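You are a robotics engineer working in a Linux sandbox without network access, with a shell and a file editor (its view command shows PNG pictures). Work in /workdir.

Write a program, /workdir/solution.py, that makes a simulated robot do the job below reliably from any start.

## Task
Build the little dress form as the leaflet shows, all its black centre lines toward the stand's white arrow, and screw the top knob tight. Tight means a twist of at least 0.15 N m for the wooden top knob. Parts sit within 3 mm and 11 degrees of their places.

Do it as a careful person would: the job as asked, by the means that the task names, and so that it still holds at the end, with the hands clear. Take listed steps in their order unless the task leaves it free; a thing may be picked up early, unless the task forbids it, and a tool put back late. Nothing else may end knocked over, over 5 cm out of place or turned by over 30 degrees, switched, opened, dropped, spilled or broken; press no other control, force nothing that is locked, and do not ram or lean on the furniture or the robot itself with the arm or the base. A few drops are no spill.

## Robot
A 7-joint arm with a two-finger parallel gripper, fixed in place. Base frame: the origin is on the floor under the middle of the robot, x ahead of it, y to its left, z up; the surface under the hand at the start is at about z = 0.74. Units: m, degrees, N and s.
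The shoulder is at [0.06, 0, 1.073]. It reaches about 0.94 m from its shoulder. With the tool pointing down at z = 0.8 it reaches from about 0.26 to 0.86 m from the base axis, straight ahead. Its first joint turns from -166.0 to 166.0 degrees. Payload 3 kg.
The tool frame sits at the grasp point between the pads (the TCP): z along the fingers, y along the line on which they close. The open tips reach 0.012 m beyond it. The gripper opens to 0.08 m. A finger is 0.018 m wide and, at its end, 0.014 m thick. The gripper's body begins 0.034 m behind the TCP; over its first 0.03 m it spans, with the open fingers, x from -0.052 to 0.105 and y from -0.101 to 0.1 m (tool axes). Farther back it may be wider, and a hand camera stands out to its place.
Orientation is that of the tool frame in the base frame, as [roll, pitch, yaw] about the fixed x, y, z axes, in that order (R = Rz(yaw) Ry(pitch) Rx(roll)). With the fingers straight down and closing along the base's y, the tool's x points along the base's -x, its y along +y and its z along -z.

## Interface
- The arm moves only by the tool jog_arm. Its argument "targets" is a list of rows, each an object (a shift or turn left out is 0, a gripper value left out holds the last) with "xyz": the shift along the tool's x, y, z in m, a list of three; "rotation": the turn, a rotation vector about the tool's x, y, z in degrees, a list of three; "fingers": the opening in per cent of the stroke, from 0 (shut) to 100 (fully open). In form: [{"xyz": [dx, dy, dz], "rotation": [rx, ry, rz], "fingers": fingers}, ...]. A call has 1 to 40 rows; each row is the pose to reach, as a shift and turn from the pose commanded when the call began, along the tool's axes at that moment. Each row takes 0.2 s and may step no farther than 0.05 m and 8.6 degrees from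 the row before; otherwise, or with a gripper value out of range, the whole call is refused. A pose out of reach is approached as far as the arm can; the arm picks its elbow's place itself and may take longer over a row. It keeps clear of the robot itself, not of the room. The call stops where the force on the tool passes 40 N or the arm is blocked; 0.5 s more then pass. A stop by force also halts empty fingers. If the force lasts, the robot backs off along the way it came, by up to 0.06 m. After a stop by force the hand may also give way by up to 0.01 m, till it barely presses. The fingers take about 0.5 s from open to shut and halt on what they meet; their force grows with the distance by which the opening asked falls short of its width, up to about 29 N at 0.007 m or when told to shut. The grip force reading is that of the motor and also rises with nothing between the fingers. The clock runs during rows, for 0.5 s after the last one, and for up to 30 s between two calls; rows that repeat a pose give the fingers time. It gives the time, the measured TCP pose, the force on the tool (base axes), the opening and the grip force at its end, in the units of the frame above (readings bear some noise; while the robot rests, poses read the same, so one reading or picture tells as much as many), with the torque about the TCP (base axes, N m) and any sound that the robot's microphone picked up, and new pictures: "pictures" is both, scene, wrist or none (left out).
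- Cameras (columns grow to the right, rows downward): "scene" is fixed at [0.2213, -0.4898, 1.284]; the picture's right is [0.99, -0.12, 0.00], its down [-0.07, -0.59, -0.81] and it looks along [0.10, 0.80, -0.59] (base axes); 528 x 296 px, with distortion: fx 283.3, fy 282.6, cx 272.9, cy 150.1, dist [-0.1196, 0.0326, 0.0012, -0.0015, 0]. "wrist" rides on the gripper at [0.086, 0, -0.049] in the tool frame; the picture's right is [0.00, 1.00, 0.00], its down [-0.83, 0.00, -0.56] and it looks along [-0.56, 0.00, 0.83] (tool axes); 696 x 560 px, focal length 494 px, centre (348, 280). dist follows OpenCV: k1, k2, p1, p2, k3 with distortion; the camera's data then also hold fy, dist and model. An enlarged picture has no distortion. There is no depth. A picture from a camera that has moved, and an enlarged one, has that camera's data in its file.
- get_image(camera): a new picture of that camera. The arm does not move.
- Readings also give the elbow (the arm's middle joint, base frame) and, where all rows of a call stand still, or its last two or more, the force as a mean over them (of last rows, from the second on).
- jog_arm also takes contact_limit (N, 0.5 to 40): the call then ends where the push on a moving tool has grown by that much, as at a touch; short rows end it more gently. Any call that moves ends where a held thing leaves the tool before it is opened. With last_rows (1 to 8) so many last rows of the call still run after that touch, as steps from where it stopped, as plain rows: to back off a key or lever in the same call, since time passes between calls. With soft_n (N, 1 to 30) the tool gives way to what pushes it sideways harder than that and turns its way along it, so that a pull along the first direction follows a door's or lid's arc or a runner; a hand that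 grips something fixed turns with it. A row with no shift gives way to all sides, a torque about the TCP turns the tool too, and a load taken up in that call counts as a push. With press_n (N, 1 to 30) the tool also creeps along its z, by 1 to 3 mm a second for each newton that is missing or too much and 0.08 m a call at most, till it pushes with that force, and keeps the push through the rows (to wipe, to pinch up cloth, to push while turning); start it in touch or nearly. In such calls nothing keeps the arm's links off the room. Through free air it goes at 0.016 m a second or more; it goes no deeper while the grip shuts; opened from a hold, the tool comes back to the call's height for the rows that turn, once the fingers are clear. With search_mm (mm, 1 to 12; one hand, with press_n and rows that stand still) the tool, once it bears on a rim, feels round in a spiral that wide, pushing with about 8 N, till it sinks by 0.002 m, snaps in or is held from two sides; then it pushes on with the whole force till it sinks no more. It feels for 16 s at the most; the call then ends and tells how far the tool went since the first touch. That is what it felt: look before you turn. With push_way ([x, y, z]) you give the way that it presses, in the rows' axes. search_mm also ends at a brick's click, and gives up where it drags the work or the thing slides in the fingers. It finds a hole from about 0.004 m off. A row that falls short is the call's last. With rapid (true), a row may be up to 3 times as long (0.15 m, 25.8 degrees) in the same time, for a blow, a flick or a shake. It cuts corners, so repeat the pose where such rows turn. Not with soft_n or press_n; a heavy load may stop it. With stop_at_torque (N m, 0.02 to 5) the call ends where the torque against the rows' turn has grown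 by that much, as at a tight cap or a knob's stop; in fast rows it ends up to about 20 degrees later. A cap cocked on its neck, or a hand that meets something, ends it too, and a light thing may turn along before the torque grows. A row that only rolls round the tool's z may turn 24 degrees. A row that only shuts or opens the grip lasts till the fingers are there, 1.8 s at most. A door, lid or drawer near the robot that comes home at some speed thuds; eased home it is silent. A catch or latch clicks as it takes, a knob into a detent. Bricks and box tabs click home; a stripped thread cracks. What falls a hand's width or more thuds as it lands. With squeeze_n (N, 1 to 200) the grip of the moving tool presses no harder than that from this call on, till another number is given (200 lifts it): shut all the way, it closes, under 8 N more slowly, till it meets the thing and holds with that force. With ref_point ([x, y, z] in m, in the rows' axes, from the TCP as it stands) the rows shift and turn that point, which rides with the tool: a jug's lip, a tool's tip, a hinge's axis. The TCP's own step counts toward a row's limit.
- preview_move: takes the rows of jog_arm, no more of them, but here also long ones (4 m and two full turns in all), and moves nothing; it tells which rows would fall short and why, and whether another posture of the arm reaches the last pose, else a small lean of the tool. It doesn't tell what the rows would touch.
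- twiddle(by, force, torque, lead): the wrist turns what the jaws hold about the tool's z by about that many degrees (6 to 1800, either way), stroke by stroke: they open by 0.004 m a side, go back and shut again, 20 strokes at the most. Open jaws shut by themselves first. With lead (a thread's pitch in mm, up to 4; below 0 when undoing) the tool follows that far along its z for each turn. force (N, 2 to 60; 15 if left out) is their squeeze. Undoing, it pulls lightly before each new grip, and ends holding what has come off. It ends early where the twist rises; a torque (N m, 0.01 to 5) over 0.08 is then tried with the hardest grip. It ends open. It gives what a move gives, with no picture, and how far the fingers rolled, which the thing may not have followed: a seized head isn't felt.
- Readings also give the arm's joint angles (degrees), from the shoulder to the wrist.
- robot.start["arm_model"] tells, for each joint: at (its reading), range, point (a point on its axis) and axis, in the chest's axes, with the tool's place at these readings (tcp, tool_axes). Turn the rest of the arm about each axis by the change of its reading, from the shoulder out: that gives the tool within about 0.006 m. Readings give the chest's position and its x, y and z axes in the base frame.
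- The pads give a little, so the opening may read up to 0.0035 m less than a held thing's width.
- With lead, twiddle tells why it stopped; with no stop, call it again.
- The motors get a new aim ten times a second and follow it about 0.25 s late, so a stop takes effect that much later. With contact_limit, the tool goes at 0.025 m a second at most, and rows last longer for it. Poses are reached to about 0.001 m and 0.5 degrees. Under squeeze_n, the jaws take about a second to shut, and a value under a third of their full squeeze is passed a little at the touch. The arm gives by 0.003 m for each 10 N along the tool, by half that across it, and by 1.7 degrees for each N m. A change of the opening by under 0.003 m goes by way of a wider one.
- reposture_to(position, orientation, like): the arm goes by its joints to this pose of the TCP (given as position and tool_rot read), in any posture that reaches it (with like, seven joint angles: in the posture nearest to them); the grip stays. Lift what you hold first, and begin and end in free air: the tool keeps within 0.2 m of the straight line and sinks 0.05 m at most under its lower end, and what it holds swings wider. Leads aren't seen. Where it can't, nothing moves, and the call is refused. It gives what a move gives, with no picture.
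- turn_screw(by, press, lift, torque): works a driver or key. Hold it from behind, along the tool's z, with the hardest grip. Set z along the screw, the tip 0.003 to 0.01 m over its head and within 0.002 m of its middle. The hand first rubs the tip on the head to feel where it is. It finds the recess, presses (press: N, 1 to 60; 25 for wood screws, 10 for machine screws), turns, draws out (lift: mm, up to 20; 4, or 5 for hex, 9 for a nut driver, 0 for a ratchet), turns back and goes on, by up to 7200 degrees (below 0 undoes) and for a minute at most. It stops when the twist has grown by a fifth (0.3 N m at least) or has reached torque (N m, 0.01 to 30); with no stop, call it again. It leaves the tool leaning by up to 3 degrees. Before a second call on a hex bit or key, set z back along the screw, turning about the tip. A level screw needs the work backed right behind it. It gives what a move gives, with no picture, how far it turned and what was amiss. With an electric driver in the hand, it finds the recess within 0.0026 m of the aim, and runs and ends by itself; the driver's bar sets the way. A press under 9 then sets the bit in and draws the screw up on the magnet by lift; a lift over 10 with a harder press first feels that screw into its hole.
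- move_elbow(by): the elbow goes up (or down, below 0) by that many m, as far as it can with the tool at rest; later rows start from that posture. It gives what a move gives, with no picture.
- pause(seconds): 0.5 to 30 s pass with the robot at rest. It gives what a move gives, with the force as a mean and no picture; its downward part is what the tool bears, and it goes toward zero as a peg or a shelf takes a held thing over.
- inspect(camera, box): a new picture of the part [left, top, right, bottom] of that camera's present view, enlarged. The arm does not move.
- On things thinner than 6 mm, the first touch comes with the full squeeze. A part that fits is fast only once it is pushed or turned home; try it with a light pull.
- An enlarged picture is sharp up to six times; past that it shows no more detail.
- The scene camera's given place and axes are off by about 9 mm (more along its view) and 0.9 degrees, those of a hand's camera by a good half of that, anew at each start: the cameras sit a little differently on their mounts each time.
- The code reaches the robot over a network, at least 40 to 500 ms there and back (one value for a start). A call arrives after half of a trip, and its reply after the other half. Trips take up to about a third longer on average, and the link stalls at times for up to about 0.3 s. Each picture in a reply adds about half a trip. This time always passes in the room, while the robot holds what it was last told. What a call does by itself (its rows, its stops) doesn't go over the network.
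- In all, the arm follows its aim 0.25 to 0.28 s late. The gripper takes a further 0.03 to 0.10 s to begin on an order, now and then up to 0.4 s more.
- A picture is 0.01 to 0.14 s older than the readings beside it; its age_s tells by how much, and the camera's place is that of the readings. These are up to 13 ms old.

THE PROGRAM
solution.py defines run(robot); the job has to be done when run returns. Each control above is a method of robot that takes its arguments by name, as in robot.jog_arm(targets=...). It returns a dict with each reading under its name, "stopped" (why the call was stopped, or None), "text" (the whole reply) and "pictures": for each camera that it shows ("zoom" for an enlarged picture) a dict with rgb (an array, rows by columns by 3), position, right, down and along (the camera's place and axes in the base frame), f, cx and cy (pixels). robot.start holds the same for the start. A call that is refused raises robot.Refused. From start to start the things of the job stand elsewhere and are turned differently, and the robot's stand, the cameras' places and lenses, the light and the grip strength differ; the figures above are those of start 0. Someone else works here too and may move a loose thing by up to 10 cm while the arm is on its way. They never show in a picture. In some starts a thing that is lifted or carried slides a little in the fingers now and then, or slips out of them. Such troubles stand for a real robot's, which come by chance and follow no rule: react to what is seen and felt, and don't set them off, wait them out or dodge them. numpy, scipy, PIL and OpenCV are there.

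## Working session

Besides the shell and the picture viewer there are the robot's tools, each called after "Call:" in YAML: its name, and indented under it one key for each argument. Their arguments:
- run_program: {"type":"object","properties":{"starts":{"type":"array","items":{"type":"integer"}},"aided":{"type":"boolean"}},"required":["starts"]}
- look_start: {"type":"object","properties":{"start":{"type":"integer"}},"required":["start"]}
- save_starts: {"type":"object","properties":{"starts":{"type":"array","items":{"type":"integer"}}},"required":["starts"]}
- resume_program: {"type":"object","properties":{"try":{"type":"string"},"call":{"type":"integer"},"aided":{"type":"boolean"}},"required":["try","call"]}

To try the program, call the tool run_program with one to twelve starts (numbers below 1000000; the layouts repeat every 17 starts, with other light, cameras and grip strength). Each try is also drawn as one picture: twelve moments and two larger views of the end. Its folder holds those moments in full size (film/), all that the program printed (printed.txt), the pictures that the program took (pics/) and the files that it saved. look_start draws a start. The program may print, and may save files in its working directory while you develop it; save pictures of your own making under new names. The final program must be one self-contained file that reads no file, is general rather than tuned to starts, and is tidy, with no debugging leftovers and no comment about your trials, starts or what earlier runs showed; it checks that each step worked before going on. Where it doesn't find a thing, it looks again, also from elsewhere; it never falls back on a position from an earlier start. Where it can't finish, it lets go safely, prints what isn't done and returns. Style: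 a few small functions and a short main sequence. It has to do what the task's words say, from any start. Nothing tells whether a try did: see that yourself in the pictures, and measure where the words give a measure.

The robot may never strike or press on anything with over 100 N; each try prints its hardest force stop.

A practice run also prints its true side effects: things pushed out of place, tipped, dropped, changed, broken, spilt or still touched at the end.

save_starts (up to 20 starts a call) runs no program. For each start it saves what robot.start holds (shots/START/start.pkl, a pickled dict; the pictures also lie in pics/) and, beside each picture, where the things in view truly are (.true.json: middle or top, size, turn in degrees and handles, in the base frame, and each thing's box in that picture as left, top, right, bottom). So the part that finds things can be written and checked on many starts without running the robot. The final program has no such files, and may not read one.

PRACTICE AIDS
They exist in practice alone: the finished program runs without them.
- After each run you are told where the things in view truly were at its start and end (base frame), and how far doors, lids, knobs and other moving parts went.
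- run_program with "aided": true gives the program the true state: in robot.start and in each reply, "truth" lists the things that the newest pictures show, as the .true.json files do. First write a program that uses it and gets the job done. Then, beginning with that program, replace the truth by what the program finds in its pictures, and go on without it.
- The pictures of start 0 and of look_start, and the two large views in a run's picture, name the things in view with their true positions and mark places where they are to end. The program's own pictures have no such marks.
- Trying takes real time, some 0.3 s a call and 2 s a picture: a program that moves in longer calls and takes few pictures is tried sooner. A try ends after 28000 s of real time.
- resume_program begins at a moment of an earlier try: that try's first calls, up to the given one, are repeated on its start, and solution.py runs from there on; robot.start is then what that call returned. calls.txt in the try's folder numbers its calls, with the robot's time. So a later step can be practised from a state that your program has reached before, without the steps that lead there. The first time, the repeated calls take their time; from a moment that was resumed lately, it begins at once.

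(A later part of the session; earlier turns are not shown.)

```bash
cd /workdir; cat src/i_job.py src/z_run.py
```

```text
# ---------------------------------------------------------------- handling the things

PEG_LENGTH, SQUARE_POST_TOP = 0.02, 224


def come_down(hand, way):
    hand.travel(way[-1])
    hand.move(*way[-2:0:-1])


def reach_for(bench, name, hold, way, gap):
    """Brings the fingers onto or around a thing, after a close look whether it still lies as it did."""
    hand = bench.hand
    hand.open(max(gap, 0.06))
    come_down(hand, way)
    views = [hand.look()]
    if name in ARMS:
        bench.confirm('arm rest', views)
    if not bench.confirm(name, views, facings=FACINGS[name] if name in STEPS else (0,)):
        raise Setback(f'the {name} is no longer where it was')
    goal = bench.things[name].pose @ hold
    if abs(wrap(heading_of(goal) - heading_of(hand.pose))) > 20:
        raise Setback(f'the {name} faces another way')
    hand.open(gap)
    hand.settle(raised(goal, LIFT))
    if hand.lower(goal[2, 3] + 2 * MM, 4) > 3 * MM:
        raise Setback(f'the fingers met something on their way to the {name}')
    hand.settle(goal)


def pick(bench, name, grip, way):
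    """Takes hold of a thing, which the fingers centre; gives its pose in the tool's axes."""
    reach_for(bench, name, grip, way, opening(bench.part(name)))
    bench.hand.grip(bench.part(name).width * MM)
    bench.loosen(name)
    held = inverse(bench.hand.pose) @ bench.things[name].pose
    return frame([0, -apply(held, grip[:3, 3])[1], 0]) @ held


def let_go(hand):
    """Opens the fingers and lifts them clear."""
    hand.open(hand.gap + 0.017 * hand.holding)
    hand.move(raised(hand.pose, LIFT))


def drag(bench, shift):
    """Draws a thing over the cloth under the closed fingers."""
    hand, goal = bench.hand, shift.place @ shift.hold
    reach_for(bench, shift.name, shift.hold, shift.way, 0)
    way = (goal[:3, 3] - hand.pose[:3, 3]) * [1, 1, 0]
    shares = [0] * 3 + list(np.linspace(0, 1, int(np.linalg.norm(way) / 0.008) + 2))
    hand.follow([frame(share * way) @ hand.pose for share in shares], press_n=5, push_way=hand.down)
    hand.move(raised(hand.pose, LIFT))


def lift_over(bench, shift):
    """Lifts a thing a little and sets it down at another place."""
    hand = bench.hand
    pick(bench, shift.name, shift.hold, shift.way)
    start = hand.pose
    hand.move(raised(start, shift.lift), raised(shift.place @ shift.hold, shift.lift))
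    hand.set_down(start[2, 3])
    let_go(hand)


def carry_out(bench, shift):
    """Shifts a thing as planned, and looks where everything is then."""
    if shift is None:
        raise Setback('there is no room to take hold of it')
    bench.homes.setdefault(shift.name, bench.things[shift.name].pose)
    (lift_over if shift.lift else drag)(bench, shift)
    bench.put(shift.name, shift.place)
    bench.found.add(shift.name)
    bench.survey()


def place_stand(bench):
    """Moves the stand by its post, if it is too far off or in the way of a part."""
    for excused in range(0 if bench.is_fitted('shoulder') else 3):
        if has_elbow_room(bench, 0.765) and leaves_room(bench, ROOM, excused):
            return
        if shift := plan_shift(bench, 'stand', lambda later: leaves_room(later, 8 * MM, excused),
                               lambda later: has_elbow_room(later, 0.73)):
            return carry_out(bench, shift)


def choose_fitting(bench, name, attempt):
    """How to take and fit a part, shifted first if need be; each further attempt gets another grip, if there is one."""
    for _ in range(3):
        if options := list(itertools.islice(fittings(bench, name, seatings(bench, name)), attempt + 1)):
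            return options[-1]
        carry_out(bench, plan_room(bench, name))
    raise Setback('there is still no room to take hold of it')


def is_home(bench, name):
    pose, home = bench.things[name].pose, bench.homes.get(name, bench.things[name].pose)
    return distance(pose, home) < 0.035 and abs(wrap(2 * turn_of(inverse(home) @ pose)[2])) < 2 * 22


def bring_home(bench, name):
    """Returns a rest that had to be shifted far."""
    if not is_home(bench, name):
        carry_out(bench, plan_shift(bench, name, lambda later: is_home(later, name)))
        if not is_home(bench, name):
            raise Setback('it is not back in its place')


def aim(bench, name, held, seat):
    """Looks where the form stands and whether the part has slid in the fingers; gives the tool's pose for the seat."""
    hand, part, stand = bench.hand, bench.things[name], bench.things['stand'].pose
    view = hand.look()
    part.pose = hand.pose @ held
    bench.confirm(name, [view], (0, 0, 10, 0, 0, 0), hand_pose(hand.pose[:3, 3], heading_of(hand.pose)))
    bench.found.add(name)
    stand_is_there = bench.confirm('stand', [view])
    bench.loosen(name)
    if not stand_is_there:
        raise Setback('the stand is no longer where it was')
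    if distance(stand, bench.things['stand'].pose) < 1.5 * MM:
        bench.put('stand', stand)
    return raised(bench.seats(name)[seat] @ inverse(held), max(0, (hand.pose @ held)[2, 3] - part.place[2]))


def thread(bench, name, fitting, held):
    """Lowers a part over the stud, by feel, as far as the hand can follow it."""
    hand = bench.hand
    come_down(hand, fitting.way_in)
    goal = aim(bench, name, held, fitting.seat)
    lowest = (bench.seats(name)[fitting.seat] @ inverse(held))[2, 3] + fitting.slide
    hand.settle(raised(goal, STUD_Z + 0.011 - TABLE_Z - PARTS[name].seat * MM))
    for _ in range(3):
        left = hand.lower(lowest)
        if name == 'knob':
            return start_thread(hand)
        if left > 2 * MM:
            hand.feel_in()
        if not 2 * MM < hand.pose[2, 3] - lowest < left - 5 * MM:
            break
    if (hand.pose[2, 3] - goal[2, 3]) / MM > max(8, SQUARE_POST_TOP - PARTS[name].seat):
        raise Setback('it does not go onto the post')


def start_thread(hand):
    """Turns the knob on the stud without letting go, till a light pull no longer lifts it."""
    for _ in range(3):
        start = hand.pose
        hand.follow([start @ frame(turn=[0, 0, angle]) for angle in range(15, 121, 15)], press_n=3)
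        height = hand.pose[2, 3]
        hand.follow([raised(hand.pose, 3.5 * MM)] * 3)
        if hand.pose[2, 3] - height < 1.3 * MM:
            return hand.follow([raised(hand.pose, -2.5 * MM)])
        hand.move(raised(start, 3 * MM))
        hand.feel_in()
    raise Setback('its thread does not take')


def screw_tight(bench):
    """Turns the knob between the fingers till the twist is well over what is asked."""
    hand = bench.hand
    hand.holding = False
    for _ in range(6):
        bench.tight = 'torque asked for' in (hand.call('twiddle', by=1800, lead=1.0, torque=0.25) or '')
        if bench.tight:
            return let_go(hand)
        if hand.gap < 4 * MM:
            break
    raise Setback('it does not come tight')


def retighten(bench):
    """Goes on with a knob that was left loose on the stud."""
    for fitting in itertools.islice(seatings(bench, 'knob'), 1):
        bench.hand.open(opening(PARTS['knob']))
        come_down(bench.hand, fitting.way_in)
        bench.hand.settle(raised(bench.seats('knob')[fitting.seat] @ fitting.grip, 3 * MM))
        screw_tight(bench)
        return check_seat(bench, 'knob', fitting.seat)
    raise Setback('there is no room to take hold of it')


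def peg_in(hand, goal, hole):
    """Feels a peg into its hole and rocks it there to get it home; returns by how much it is still short."""
    held, pivot = inverse(goal) @ hole, raised(hole, -4 * MM)
    hand.settle(raised(goal, PEG_LENGTH + 0.01))
    if hand.lower(goal[2, 3] - MM) > PEG_LENGTH - 4 * MM:
        hand.feel_in()
    for rocking in (-4, -4, 12, None):
        left = (hand.pose @ held)[2, 3] - hole[2, 3]
        if left > PEG_LENGTH - (4 if rocking else 7) * MM:
            raise Setback('its peg does not go into the hole')
        if left < 2 * MM or rocking is None:
            return left
        hand.follow([pivot @ frame(turn=[0, angle, 0]) @ inverse(pivot) @ hand.pose for angle in np.linspace(0, rocking, 20)],
                    press_n=4, push_way=hand.down)


def press_home(bench, name, hole):
    """Presses on an arm's hook with the closed fingers, till its peg is all the way in."""
    hand, space = bench.hand, Space(bench, name, gap=0)
    ways = (space.way(hole, hand_pose([2 * MM, 0, 17 * MM], heading, lean), ROOM) for lean in LEANS[:7] for heading in (180, 0))
    for way in itertools.islice(filter(None, ways), 1):
        hand.rise()
        hand.open(0)
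        come_down(hand, way)
        hand.settle(raised(way[0], PEG_LENGTH))
        hand.follow([hand.pose] * 20, press_n=4, push_way=hand.down)
        hand.move(*way[1:])


def hang(bench, name, goal, hole):
    """Hangs the arm in the fingers into a hole; `goal` is the tool's pose for that."""
    left = peg_in(bench.hand, goal, hole)
    let_go(bench.hand)
    if left > 2 * MM:
        press_home(bench, name, hole)


def check_seat(bench, name, seat):
    """Looks whether the part sits in its place, from another side too if it does not seem to."""
    stand, views = bench.things['stand'], []
    for headings in [None] if name in ARMS else ([heading_of(bench.hand.pose)], None):
        views += bench.look_from(close_views(stand, headings))
        if bench.confirm_on(name, 'stand', bench.seats(name)[seat] @ sag(name), views):
            return
    raise Setback('it does not sit in its place')


def put_back(bench, name, way, held):
    """Returns the part in the fingers to where it was taken from."""
    hand = bench.hand
    hand.move(raised(hand.pose, LIFT))
    hand.rise(way[-1][2, 3])
    come_down(hand, way)
    if name in ARMS:
        hang(bench, name, way[0], way[0] @ held)
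    else:
        hand.set_down(way[0][2, 3])
        let_go(hand)


def deliver(bench, name, fitting, held):
    """Takes the part in the fingers to its seat, and leaves it there."""
    hand = bench.hand
    if name in ARMS:
        hand.move(raised(hand.pose, LIFT))
        if hand.reading['contact_force'][2] < -2.2:
            hand.lower(fitting.way_out[0][2, 3] - MM, 6)
            let_go(hand)
            raise Setback('its rest comes up with it')
        hand.move(*fitting.way_out[2:])
        come_down(hand, fitting.way_in)
        hang(bench, name, aim(bench, name, held, fitting.seat), bench.seats(name)[fitting.seat])
    else:
        hand.move(raised(hand.pose, LIFT), *fitting.way_out[2:])
        thread(bench, name, fitting, held)
        screw_tight(bench) if name == 'knob' else let_go(hand)


def install(bench, name, attempt):
    """Takes a part to its place on the form."""
    place_stand(bench)
    fitting = choose_fitting(bench, name, attempt)
    held = pick(bench, name, fitting.grip, fitting.way_out)
    fitting.way_out[0] = bench.hand.pose
    try:
        deliver(bench, name, fitting, held)
    except Setback:
        if bench.hand.holding:
            put_back(bench, name, fitting.way_out, held)
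        raise
    check_seat(bench, name, fitting.seat)


def withdraw(hand):
    """Lets go and lifts the hand clear of everything."""
    try:
        hand.open(min(0.08, hand.gap + 0.016) if hand.holding else hand.gap + MM)
        hand.rise()
        hand.open()
    except Setback as setback:
        print(f'The hand could not be lifted: {setback}')


def complete(bench, name):
    """Fits a part or returns a rest, looking over the table anew after each setback; tells whether it is done."""
    for attempt in range(6):
        try:
            if attempt or bench.table is None:
                bench.survey()
            if not (bench.is_found(name) and bench.is_found('stand')):
                print(f'{name}: it, or the stand, is not to be seen')
                return False
            if name in RESTS:
                bring_home(bench, name)
            elif not bench.is_fitted(name):
                install(bench, name, attempt)
            elif name == 'knob' and not bench.tight:
                retighten(bench)
            return True
        except Setback as setback:
            print(f'{name}: {setback}')
            withdraw(bench.hand)
    return False


def run(robot):
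    bench = Bench(Hand(robot))
    done = list(itertools.takewhile(lambda name: complete(bench, name), STEPS))
    for rest in RESTS:
        if not is_home(bench, rest) and not complete(bench, rest):
            print(f'Not done: the {rest} is not back in its place.')
    withdraw(bench.hand)
    print('The dress form is built.' if len(done) == len(STEPS) else f'Not done: {", ".join(STEPS[len(done):])}.')
```

```bash
cd /workdir; cat dev/trace.py dev/core.py dev/sub.py dev/show.sh dev/brief.sh; cat dev/x_drop.py
```

```text
# ================= dev tracing (not part of the final program)
import pickle as _pickle, time as _time, traceback as _traceback
_LOG = {'views': [], 'events': [], 'calls': []}
_NAMES = {'hip section': 'hip', 'waist section': 'waist', 'rib section': 'rib', 'chest section': 'chest', 'shoulder section': 'shoulder', 'neck section': 'neck', 'wooden top knob': 'knob', 'form stand': 'stand', 'brass seat ring': 'brass ring', 'steel neck ring': 'steel ring', 'ring rest': 'ring rest', 'arm rest': 'arm rest', 'padded arm': 'arm'}
_TRUTH = []
def _p(pose): return f"({pose[0,3]*1e3:.1f},{pose[1,3]*1e3:.1f},{pose[2,3]*1e3:.1f}) yaw {bearing(pose[:,0]):.1f} tilt {tilt(pose):.1f}"
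def _err(name, pose):
    c = [t for t in _TRUTH if _NAMES.get(t['name']) == ('arm' if name in ARMS else name)]
    if not c: return ''
    mid = apply(pose, [16.6 * MM if name in ARMS else 0, 0, -.065 if name in ARMS else 0])
    t = min(c, key=lambda t: np.hypot(*(mid[:2] - t['centre'][:2])))
    z = t['foot_top_z'][1] - .007 if name in ARMS else t['foot_top_z'][0]
    return f" | err {np.round((mid[:2] - t['centre'][:2]) * 1e3, 1)} dz {(pose[2,3]-z)*1e3:.1f} dyaw {wrap(bearing(pose[:,0]) - t['yaw'] + (0 if 'rest' in name or name in ARMS else 90)):.1f} ttilt {t['tilt']}"
_call0, _look0, _confirm0, _survey0, _run0, _cal0, _rec0 = Hand.call, Hand.look, Bench.confirm, Bench.survey, run, Bench.calibrate, Bench.recognise
_N, _M0 = [0], []
def _call(self, control, **a):
    _N[0] += 1
    try: return _call0(self, control, **a)
    finally:
        r = self.reading; _LOG['calls'].append((control, a, {k: v for k, v in r.items() if k not in ('pictures', 'truth')}))
        if 'pictures' in a or (control == 'jog_arm' and len(a) == 1 and not r['stopped'] and 'heard' not in r['text'] and a['targets'][0].get('fingers') != 0): pass
        else: print(f"    #{_N[0]} t={r['t']:.0f} {control} { {k: v for k, v in a.items() if k not in ('targets', 'push_way')} } p={np.round(np.array(r['position'])*1e3,1).tolist()} F={r['contact_force']} M={r['moment']} gap={r['finger_gap']} j7={r['joint angles'][6]} {r.get('heard', '')} stop={(r['stopped'] or '').split('; the commanded')[0].replace('the force on the tool changed by as much as was asked', 'contact')}")
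def _look(self):
    v = _look0(self); pic = self.reading['pictures']['wrist']; v.number = len(_LOG['views']); _M0.append(self.mount)
    if self.reading.get('truth') is not None: _TRUTH[:] = self.reading['truth']
    _LOG['views'].append(dict(pic={**pic, 'rgb': cv2.imencode('.jpg', pic['rgb'], [cv2.IMWRITE_JPEG_QUALITY, 97, cv2.IMWRITE_JPEG_SAMPLING_FACTOR, cv2.IMWRITE_JPEG_SAMPLING_FACTOR_444])[1]}, pose=self.pose, gap=self.gap, mount=self.mount, call=_N[0], truth=self.reading.get('truth'), seen=np.packbits(v.seen)))
    _LOG['views'][-1]['tooled'] = True
    return v
def _state(self): return dict(poses={n: t.pose for n, t in self.things.items()}, carriers=dict(self.carriers), found=set(self.found), mount=self.hand.mount, homes=dict(self.homes))
_RESUME, _init0 = [], Bench.__init__
def _init(self, hand):
    _init0(self, hand)
    for st in _RESUME:
        self.carriers, self.found, self.homes, hand.mount, hand.calibrated = dict(st['carriers']), set(st['found']), dict(st['homes']), st['mount'], True
        for n, p in st['poses'].items(): self.things[n].pose = p
Bench.__init__ = _init
_adjust0, _LAST = adjust, [None]
def adjust(things, *a, **k):
    _LAST[0] = things; return _adjust0(things, *a, **k)
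_bf0 = best_facing
def best_facing(*a):
    t = _bf0(*a); _LAST[0] = [t]; return t
_co0 = carry_out
def carry_out(b, s):
    if s: print('SHIFT', s.name, _p(b.things[s.name].pose), '->', _p(s.place), 'lift', s.lift, 'lean', round(tilt(s.hold)))
    _co0(b, s); print('SHIFTED', _p(b.things[s.name].pose))
_cf0 = choose_fitting
def choose_fitting(b, n, a):
    f = _cf0(b, n, a); print('FIT', n, 'lean', round(-np.degrees(np.arcsin(f.grip[2, 0]))), 'heading', round(heading_of(f.grip)), 'need', f.need, 'slide', round(f.slide*1e3)); return f
def _confirm(self, name, views, *a, **k):
    before = _state(self); ok = _confirm0(self, name, views, *a, **k); t = _LAST[0][0]
    d = inverse(before['poses'][name]) @ t.pose
    _LOG['events'].append(dict(kind='confirm', name=name, views=[v.number for v in views], args=(a, k), before=before, pose=t.pose, ok=ok))
    print(f"  e{len(_LOG['events'])-1} #{_N[0]} confirm {name} v{[v.number for v in views][-3:]} {'ok' if ok else 'NO'} {t.agreement:.2f} {_p(t.pose)} step {np.round(d[:3,3]*1e3,1)} {np.round(turn_of(d),1)}{_err(name, t.pose)}")
    return ok
def _cal(self, things, views, stages):
    _cal0(self, things, views, stages); m = inverse(_M0[0]) @ self.hand.mount
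    print('  mount', np.round(m[:3, 3] * 1e3, 2), np.round(turn_of(m), 2), len(views), 'views', [round(float(t.agreement), 2) for t in things])
def _rec(self, views):
    m = _rec0(self, views); print('  missing', m); return m
def _survey(self):
    n = len(_LOG['views']); t0 = _time.process_time()
    try: _survey0(self)
    finally: _LOG['events'].append(dict(kind='survey', views=list(range(n, len(_LOG['views']))), before=_state(self)))
    print(f'  e{len(_LOG["events"])-1} survey {_time.process_time()-t0:.0f}s table', _p(self.table.pose), self.table.size.round(3))
_str0 = Hand.straighten
def _str(self):
    r = self.reading
    try: _str0(self)
    finally:
        if self.reading is not r: _N[0] += 1; _LOG['calls'].append(('reposture_to', {}, {k: v for k, v in self.reading.items() if k not in ('pictures', 'truth')}))
        elif abs(r['joint angles'][2]) > 18: _N[0] += 1; _LOG['calls'].append(('refused', {}, _LOG['calls'][-1][2])); print('    reposture refused', r['joint angles'])
Hand.straighten = _str
Hand.call, Hand.look, Bench.confirm, Bench.survey, Bench.calibrate, Bench.recognise = _call, _look, _confirm, _survey, _cal, _rec
def run(robot):
    _LOG['start'] = {k: v for k, v in robot.start.items() if k != 'pictures'}
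    try: _run0(robot)
    except Exception: _traceback.print_exc(); print('CRASH', _traceback.format_exc()[-600:])
    print(' ' * 2500)
    _pickle.dump(_LOG, open('log.pkl', 'wb'))
import os; os.environ['OMP_NUM_THREADS']=os.environ['OPENBLAS_NUM_THREADS']='1'
import sys, glob, time; sys.path.insert(0,'/workdir/dev')
_m=sys.modules['__main__']
for _f in sorted(glob.glob('/workdir/src/*.py')): exec(compile(open(_f).read(),_f,'exec'),_m.__dict__)
cv2.setNumThreads(1)
from data import load, pickle, packed
from mont import mont
from multiprocessing import Pool
def mkview(pic, mount=np.eye(4), blind=True):
    g=np.eye(4); g[:3,:3]=Rotation.from_matrix(np.column_stack([pic['right'],pic['down'],pic['along']])).as_matrix(); g[:3,3]=pic['position']
    v=View(tones(pic['rgb']),np.ones(pic['rgb'].shape[:2],np.uint8),g@mount,pic['f'],np.array([pic['cx'],pic['cy']])-.5); v.rgb=pic['rgb']; v.given=g
    if blind and pic['f']<500: v.seen[420:,:190]=0; v.seen[420:,500:]=0
    return v
def rect(v,T,half,res):
    x,y=np.meshgrid(np.arange(-half[0],half[0],res)+res/2,-(np.arange(-half[1],half[1],res)+res/2))
    return cv2.remap(v.rgb,v.pixels(apply(T,np.stack([x,y,0*x],-1))).astype('f4'),None,cv2.INTER_CUBIC)
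def grid(im,n):
    im=np.clip(im*(230/np.percentile(im,98)),0,255).astype('u1')[:,:,::-1].copy(); H,W=im.shape[:2]
    for k in range(W//2%n,W,n): im[::4,k]=(255,255,255) if k!=W//2 else (0,0,255)
    for k in range(H//2%n,H,n): im[k,::4]=(255,255,255) if k!=H//2 else (0,0,255)
    return im
def overlay(v,things,size=None,crop=True,up=2,around=()):
    im=np.clip(v.rgb*(230/np.percentile(v.rgb,98)),0,255).astype('u1')[:,:,::-1]; im=cv2.resize(im,None,fx=up,fy=up,interpolation=cv2.INTER_CUBIC); P=[]
    im[cv2.resize(v.seen,None,fx=up,fy=up)==0]//=2
    for t in things:
        w=View(None,np.ones((560*up,696*up),'u1'),v.camera,v.focal*up,(v.centre+.5)*up-.5)
        d,h=draw([t]+[o for o in [*things,*around] if o is not t],w,1); s,n=outline(cv2.GaussianBlur(d,(0,0),.7),np.isfinite(h))
        if len(s): im[s[::2,1],s[::2,0]]=(255,0,255); P.append(s)
    if crop and P:
        P=np.vstack(P); c=(P.min(0)+P.max(0))//2; r=int(np.ptp(P,axis=0).max()*.55)+10
        im=cv2.getRectSubPix(im,(2*r,2*r),(float(c[0]),float(c[1])))
    return cv2.resize(im,(size,size),interpolation=cv2.INTER_AREA if im.shape[0]>size else cv2.INTER_CUBIC) if size else im
NAMES={'hip section':'hip','waist section':'waist','rib section':'rib','chest section':'chest','shoulder section':'shoulder','neck section':'neck','wooden top knob':'knob','form stand':'stand','brass seat ring':'brass ring','steel neck ring':'steel ring','ring rest':'ring rest','arm rest':'arm rest'}
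def true_pose(t):
    return upright(t['centre'],t['foot_top_z'][0],t['yaw']-(0 if 'rest' in t['name'] else 90))
def chart(T):
    im=np.dstack([T.covered*200,T.bare*120+T.inside*50,T.covered*200]).astype('u1')
    for p,r in blobs_in(T.covered): cv2.circle(im,(int((p[0]+.6)/CELL),int((p[1]+.7)/CELL)),int(r/CELL),(0,255,255))
    return im[::-1][:400,40:].copy()
def getlog(d):
    if isinstance(d,int): d=sorted(glob.glob(f'/workdir/runs/01[23]_start{d}'))[-1]
    elif not d.startswith('/'): d='/workdir/runs/'+d
    return pickle.load(open(d+'/log.pkl','rb'))
def logview(L,i,mount=None):
    r=L['views'][i]; v=mkview({**r['pic'],'rgb':cv2.imdecode(r['pic']['rgb'],1)},r['mount'] if mount is None else mount,False)
    if r.get('tooled'): v.camera=r['pose']@(r['mount'] if mount is None else mount)
    v.seen=np.unpackbits(r['seen']).reshape(560,696); v.number=i; v.tool=r['pose']; return v
def logtruth(L,idx):
    T={}
    for i in idx:
        for t in L['views'][i]['truth'] or []:
            if t['name']=='padded arm': T.setdefault('arms',{})[t['yaw']]=t
            else: T[NAMES.get(t['name'],t['name'])]=t
    return T
class NoHand:
    def __init__(s,m): s.mount=m; s.gap=.08; s.calibrated=True
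def logbench(st):
    b=Bench(NoHand(st['mount'])); b.carriers=dict(st['carriers']); b.found=set(st['found'])
    for n,p in st['poses'].items(): b.things[n].pose=p
    return b
def surveyed(s):
    L=getlog(s); e=L['events'][0]; b=logbench(e['before']); V=[logview(L,i,b.hand.mount) for i in e['views']]
    return b,V,logtruth(L,e['views'])
def evpic(L,k,size=420,raw=False):
    e=L['events'][k]; b=logbench(e['before']); t=b.whole(e['name']); t.pose=e['pose']; out=[]
    for i in e['views'][-3:]:
        v=logview(L,i); out.append(overlay(v,[t],size,around=b.others(*b.group(e['name']))))
        if raw: out.append(cv2.resize(overlay(v,[],None,False,1),(size,size)))
    return out
def P(r): return frame(r['position'],Rotation.from_euler('xyz',r['tool_rot'],degrees=True).as_rotvec(degrees=True))
def plot(series,lo,hi,step,W=1400,H=300):
    im=np.full((H,W,3),255,'u1'); cols=[(255,0,0),(0,150,0),(0,0,255),(0,160,230),(200,0,200),(0,0,0),(200,200,0)]
    for y in np.arange(lo,hi+1e-9,step): k=int((hi-y)/(hi-lo)*(H-1)); im[k]=200; cv2.putText(im,f'{y:g}',(0,k),0,.4,(0,0,0))
    for i,(n,s) in enumerate(series.items()):
        cv2.polylines(im,[np.c_[np.linspace(30,W,len(s)),(hi-np.array(s))/(hi-lo)*(H-1)].astype('i4')],False,cols[i]); cv2.putText(im,n,(60+i*120,14),0,.5,cols[i])
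    return im
def postures(d):
    L=getlog(d); R=[r for c,_,r in L['calls']]; J=np.array([r['joint angles'] for r in R]); az=np.array([polar(P(r))[1] for r in R]); rr=np.array([polar(P(r))[0] for r in R])
    off=np.array([(np.array(r['elbow'])-ARM_ROOT)@toward(z+90) for r,z in zip(R,az)])*1e3; pj=np.array([Posture(P(r)).last_joint for r in R])
    return plot({'j1-az':J[:,0]-az,'j2':J[:,1],'j3':J[:,2],'elbow mm':off,'j7-model':wrap(J[:,6]-pj),'az':az},-150,150,50)
def fk(am,q):
    T=np.eye(4)
    for a,p,ax,v in zip(am['at'],am['point'],am['axis'],q): T=T@frame(p)@frame(turn=np.array(ax)*(v-a))@frame(-np.array(p))
    E=np.eye(4); E[:3,:3]=np.array(am['tool_axes']).T; E[:3,3]=am['tcp']; return frame([0,0,1.073])@T@E
def sub(f,a,b):
    f='/workdir/src/'+f.replace('.py','')+'.py' if '/' not in f else f
    s=open(f).read(); assert s.count(a)==1,(f,a,s.count(a)); open(f,'w').write(s.replace(a,b))
def cut(f,a,b,new):
    f='/workdir/src/'+f.replace('.py','')+'.py' if '/' not in f else f
    s=open(f).read(); i=s.index(a); j=s.index(b,i) if b else len(s); open(f,'w').write(s[:i]+new+s[j:])
#!/bin/bash
# show.sh run pattern : compact log
grep -v "^  e.*v\[[0-9]*, .* ok \|^ *$\|missing True" /workdir/runs/$1/printed.txt | sed -e 's/ confirm//; s/ tilt 0.0//; s/ ttilt 0$//; s/jog_arm //; s/ M=\[[^]]*\]//; s/ stop=$//; s/stopped in row//; s/  */ /g' | cut -c1-${W:-190}
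#!/bin/bash
for d in /workdir/runs/$1*; do echo "== $(basename $d)"; grep -E "^(SHIFT|CRASH|Not done|The |[a-z ]+: )|NO 0|stop=.*(40|force on|blocked|left the|short|reach|gave up|slid)" $d/printed.txt | sed -e 's/ confirm//; s/ tilt 0.0//; s/ ttilt 0$//; s/jog_arm //; s/ M=\[[^]]*\]//; s/stopped in row//; s/  */ /g' | cut -c1-${W:-170}; done

def _run0(robot):
    bench = Bench(Hand(robot)); hand = bench.hand; bench.survey()
    rng = np.random.default_rng(int(abs(robot.start['position'][0]) * 1e5)); seen = {}
    for name in ('knob', 'neck', 'shoulder', 'chest', 'rib', 'waist', 'hip', 'first arm'):
        try:
            f = next(fittings(bench, name, seatings(bench, name)), None)
            if f is None: print('skip', name); continue
            pick(bench, name, f.grip, f.way_out)
            poses = through([hand.pose, raised(hand.pose, LIFT), *f.way_out[2:]])
            n = len(poses); poses += swing(poses[-1], f.way_in[-1], Posture(poses[-1]).last_joint)
            k = int(rng.integers(6, min(len(poses) - 1, 28)))
            poses = poses[:k + 4]; hand.holding = False
            first = max(0, k - 12)
            if first: hand.follow(poses[:first])
            steps = [inverse(hand.pose) @ p for p in poses[first:]]
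            hand.call('jog_arm', targets=[{'xyz': s[:3, 3].tolist(), 'rotation': turn_of(s).tolist(), 'fingers': 100 * (i + first >= k)} for i, s in enumerate(steps)])
            print('dropped', name, 'at', poses[k][:3, 3].round(2), 'rise' if k < n else 'travel')
            hand.rise()
        except Setback as s:
            print(name, s); withdraw(hand)
    print('MARK', _N[0]); _LOG['mark'] = (len(_LOG['views']), _N[0], _state(bench))
    views = bench.look_from(overviews((10, 50, 90))) + bench.look_from(back_views((85, 50, 15))) + bench.look_from(overviews((108, 70, 30)))
    for v in _LOG['views'][_LOG['mark'][0]:]:
        for t in v['truth']: seen[t['name'], t['yaw'] if t['name'] == 'padded arm' else 0] = t
    for t in seen.values():
        print('TRUTH', t['name'], t['centre'], 'tilt', t['tilt'], t['foot_top_z'])
        if t['tilt'] > 5 and t['centre'][2] > .7 and 'leaflet' not in t['name']:
            c = np.array(t['centre']); az = polar(frame(c))[1]
            try: bench.look_from([within_reach(hand_pose([*(c + .03 * toward(az + h))[:2], 1.02], az + h, -8)) for h in (-60, 100)])
            except Setback as s: print(s)
```

```bash
cd /workdir; cat dev/src_v4/*.py > solution.py; python3 -m py_compile solution.py && wc -l solution.py; rm -rf __pycache__
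```

```text
1485 solution.py
```

Call:
run_program:
  starts: [131]

```text
start 131: the program ran to its end; ended at 1009 s after 385 calls; force stops 0; side effects: none; picture: runs/042_start131/film.png
truly, at the start (base frame, m): form stand middle [0.33, 0.518, 0.864], turned -118.0 degrees; brass seat ring middle [0.388, 0.385, 0.751], turned 146.0 degrees; hip section middle [0.181, 0.65, 0.758], turned 52.0 degrees; waist section middle [0.685, 0.431, 0.756], turned 115.0 degrees; rib section middle [0.021, 0.647, 0.754], turned 177.0 degrees; chest section middle [0.486, 0.182, 0.756], turned -129.0 degrees; shoulder section middle [0.219, 0.757, 0.755], turned 131.0 degrees; neck section middle [0.241, 0.421, 0.75], turned 69.0 degrees; steel neck ring middle [0.446, 0.346, 0.751], turned 146.0 degrees; padded arm middle [0.534, 0.446, 0.835], turned -81.0 degrees; padded arm middle [0.524, 0.508, 0.835], turned 99.0 degrees; wooden top knob middle [0.375, 0.241, 0.755], turned 1.0 degrees; ring rest middle [0.415, 0.367, 0.744], turned -34.0 degrees; arm rest middle [0.529, 0.477, 0.82], turned -81.0 degrees
truly, at the end (base frame, m): form stand middle [0.329, 0.518, 0.864], turned -119.0 degrees; hip section middle [0.329, 0.518, 0.814], turned -119.0 degrees; waist section middle [0.329, 0.518, 0.848], turned -119.0 degrees; rib section middle [0.329, 0.518, 0.878], turned -119.0 degrees; chest section middle [0.329, 0.518, 0.907], turned -119.0 degrees; shoulder section middle [0.329, 0.518, 0.938], turned -120.0 degrees; neck section middle [0.329, 0.518, 0.963], turned -122.0 degrees; steel neck ring middle [0.329, 0.519, 0.976], turned -95.0 degrees; padded arm middle [0.358, 0.568, 0.884], turned 60.0 degrees; padded arm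 middle [0.3, 0.469, 0.884], turned -120.0 degrees; wooden top knob middle [0.329, 0.518, 0.995], turned 14.0 degrees; arm rest middle [0.529, 0.477, 0.82], turned -81.0 degrees; ring rest middle [0.415, 0.367, 0.744], turned -34.0 degrees
The dress form is built.
```

View /workdir/runs/042_start131/film.png

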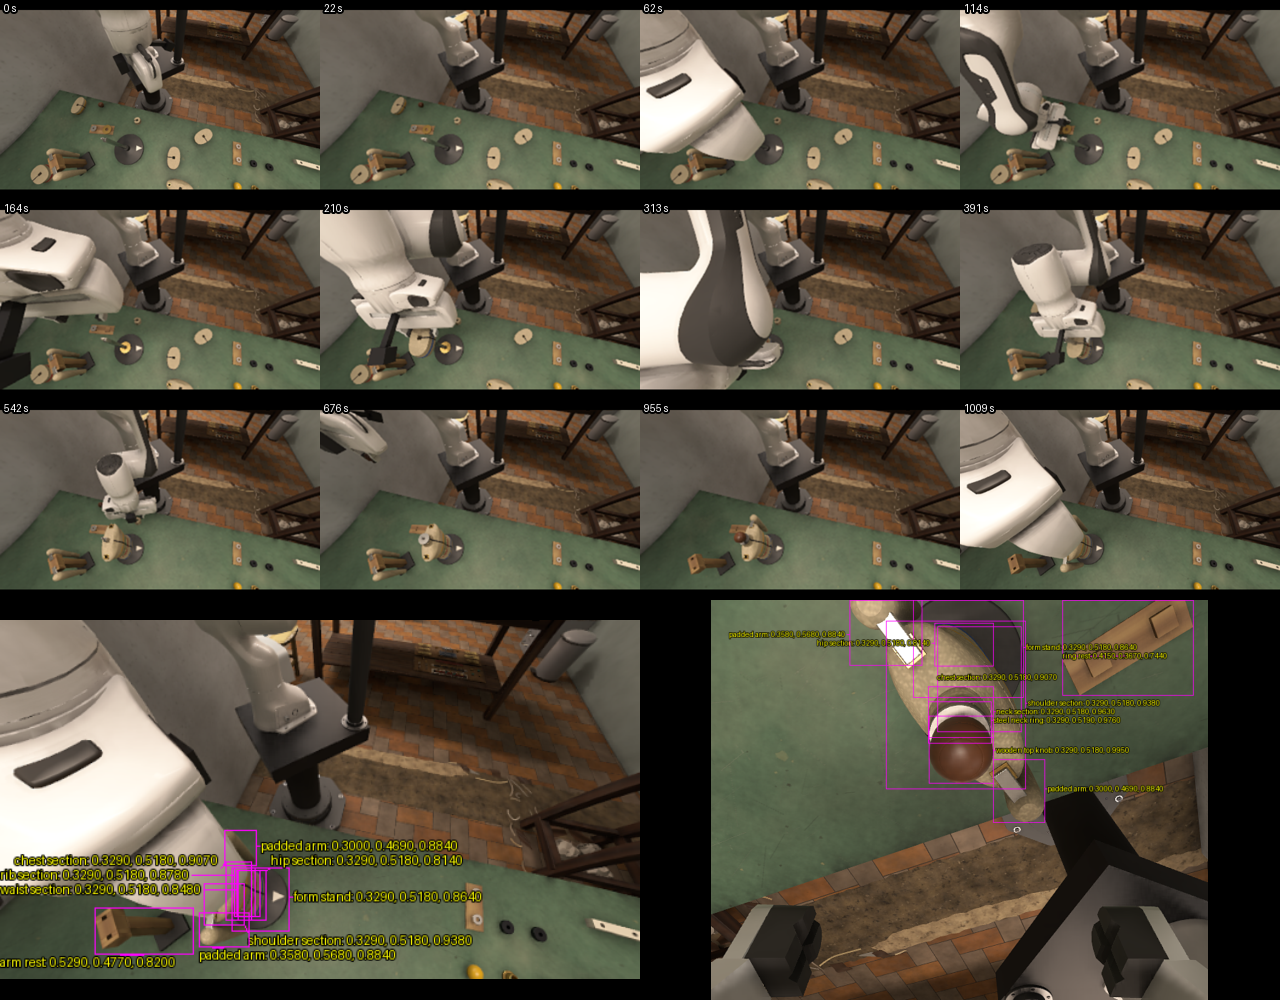

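```bash
cd /workdir; cat dev/n4.py
```

```text
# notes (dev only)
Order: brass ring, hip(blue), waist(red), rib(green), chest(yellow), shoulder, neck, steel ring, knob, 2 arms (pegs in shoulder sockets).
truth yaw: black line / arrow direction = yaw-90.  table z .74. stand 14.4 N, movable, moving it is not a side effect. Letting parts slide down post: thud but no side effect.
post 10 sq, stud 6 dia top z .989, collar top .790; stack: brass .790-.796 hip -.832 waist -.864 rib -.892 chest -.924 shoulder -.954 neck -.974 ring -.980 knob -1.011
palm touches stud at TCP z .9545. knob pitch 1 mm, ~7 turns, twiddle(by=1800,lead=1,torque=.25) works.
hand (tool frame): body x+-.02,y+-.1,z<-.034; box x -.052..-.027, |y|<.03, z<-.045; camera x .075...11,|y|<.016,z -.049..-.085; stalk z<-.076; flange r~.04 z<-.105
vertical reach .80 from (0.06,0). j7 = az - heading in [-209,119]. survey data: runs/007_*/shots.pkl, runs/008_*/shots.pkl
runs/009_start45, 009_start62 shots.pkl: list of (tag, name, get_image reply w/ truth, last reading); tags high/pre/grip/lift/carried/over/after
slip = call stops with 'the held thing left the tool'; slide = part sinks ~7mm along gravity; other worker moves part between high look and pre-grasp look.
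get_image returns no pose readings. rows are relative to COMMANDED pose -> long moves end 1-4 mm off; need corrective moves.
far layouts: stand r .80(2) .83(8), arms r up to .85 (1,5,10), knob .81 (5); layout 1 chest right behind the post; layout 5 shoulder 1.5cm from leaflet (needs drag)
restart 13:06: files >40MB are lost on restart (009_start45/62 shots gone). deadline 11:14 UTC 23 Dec
exec(open('dev/core.py').read())
R=pickle.load(open('dev/benches.pkl','rb'))
def bench_of(s):
    st,tb,fx=R[s]; b=logbench(st); b.table=tb; b.fixtures=fx; b.hand.walls=tb.walls(); return b
def lean(g): return f'{-np.degrees(np.arcsin(g[2,0])):.0f}'
def carry_out(b,sh):
    if not sh: raise Setback('no')
    p=b.things[sh.name].pose; b.homes.setdefault(sh.name,p)
    b.o.append(f'[{sh.name} {distance(p,sh.place)*1e3:.0f}mm turn {turn_of(inverse(p)@sh.place)[2]:.0f} lean {lean(sh.hold)} lift {sh.lift} @{time.time()-b.t0:.0f}s]'); b.put(sh.name,sh.place)
def play(b,s):
    b.o=o=[]; b.t0=t0=time.time()
    for n in STEPS:
        try: place_stand(b); p=choose_fitting(b,n,0)
        except Setback as e: o.append(f'!!{n}'); p=None
        if p and (p.slide>.02 or tilt(p.grip)>1 or n in ARMS or p.need<.01): o.append(f'{n[:3]}:{lean(p.grip)}'+f's{p.slide*1e3:.0f}'*int(p.slide>.02)+(f'h{heading_of(p.grip)%360:.0f}' if n in ARMS else '')+f'/{p.need*1e3:.0f}')
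        b.things[n].pose=b.seats(n)[p.seat if p else 0]; b.carriers[n]='stand'; b.found.discard(n)
    for r in RESTS:
        try: bring_home(b,r)
        except Setback as e: o.append(f'!!home {r}')
    print(s,f'L{s%17} {time.time()-t0:.0f}s',' '.join(o),flush=True)
def one(s):
    b=bench_of(s%100)
    if s>100:
        a,c=(b.things[n] for n in ARMS); a.pose,c.pose=c.pose,a.pose
    play(b,s%100)
if __name__=='__main__':
  with Pool(2) as p: p.map(one,list(map(int,sys.argv[1:])) or range(34,51),1)
```

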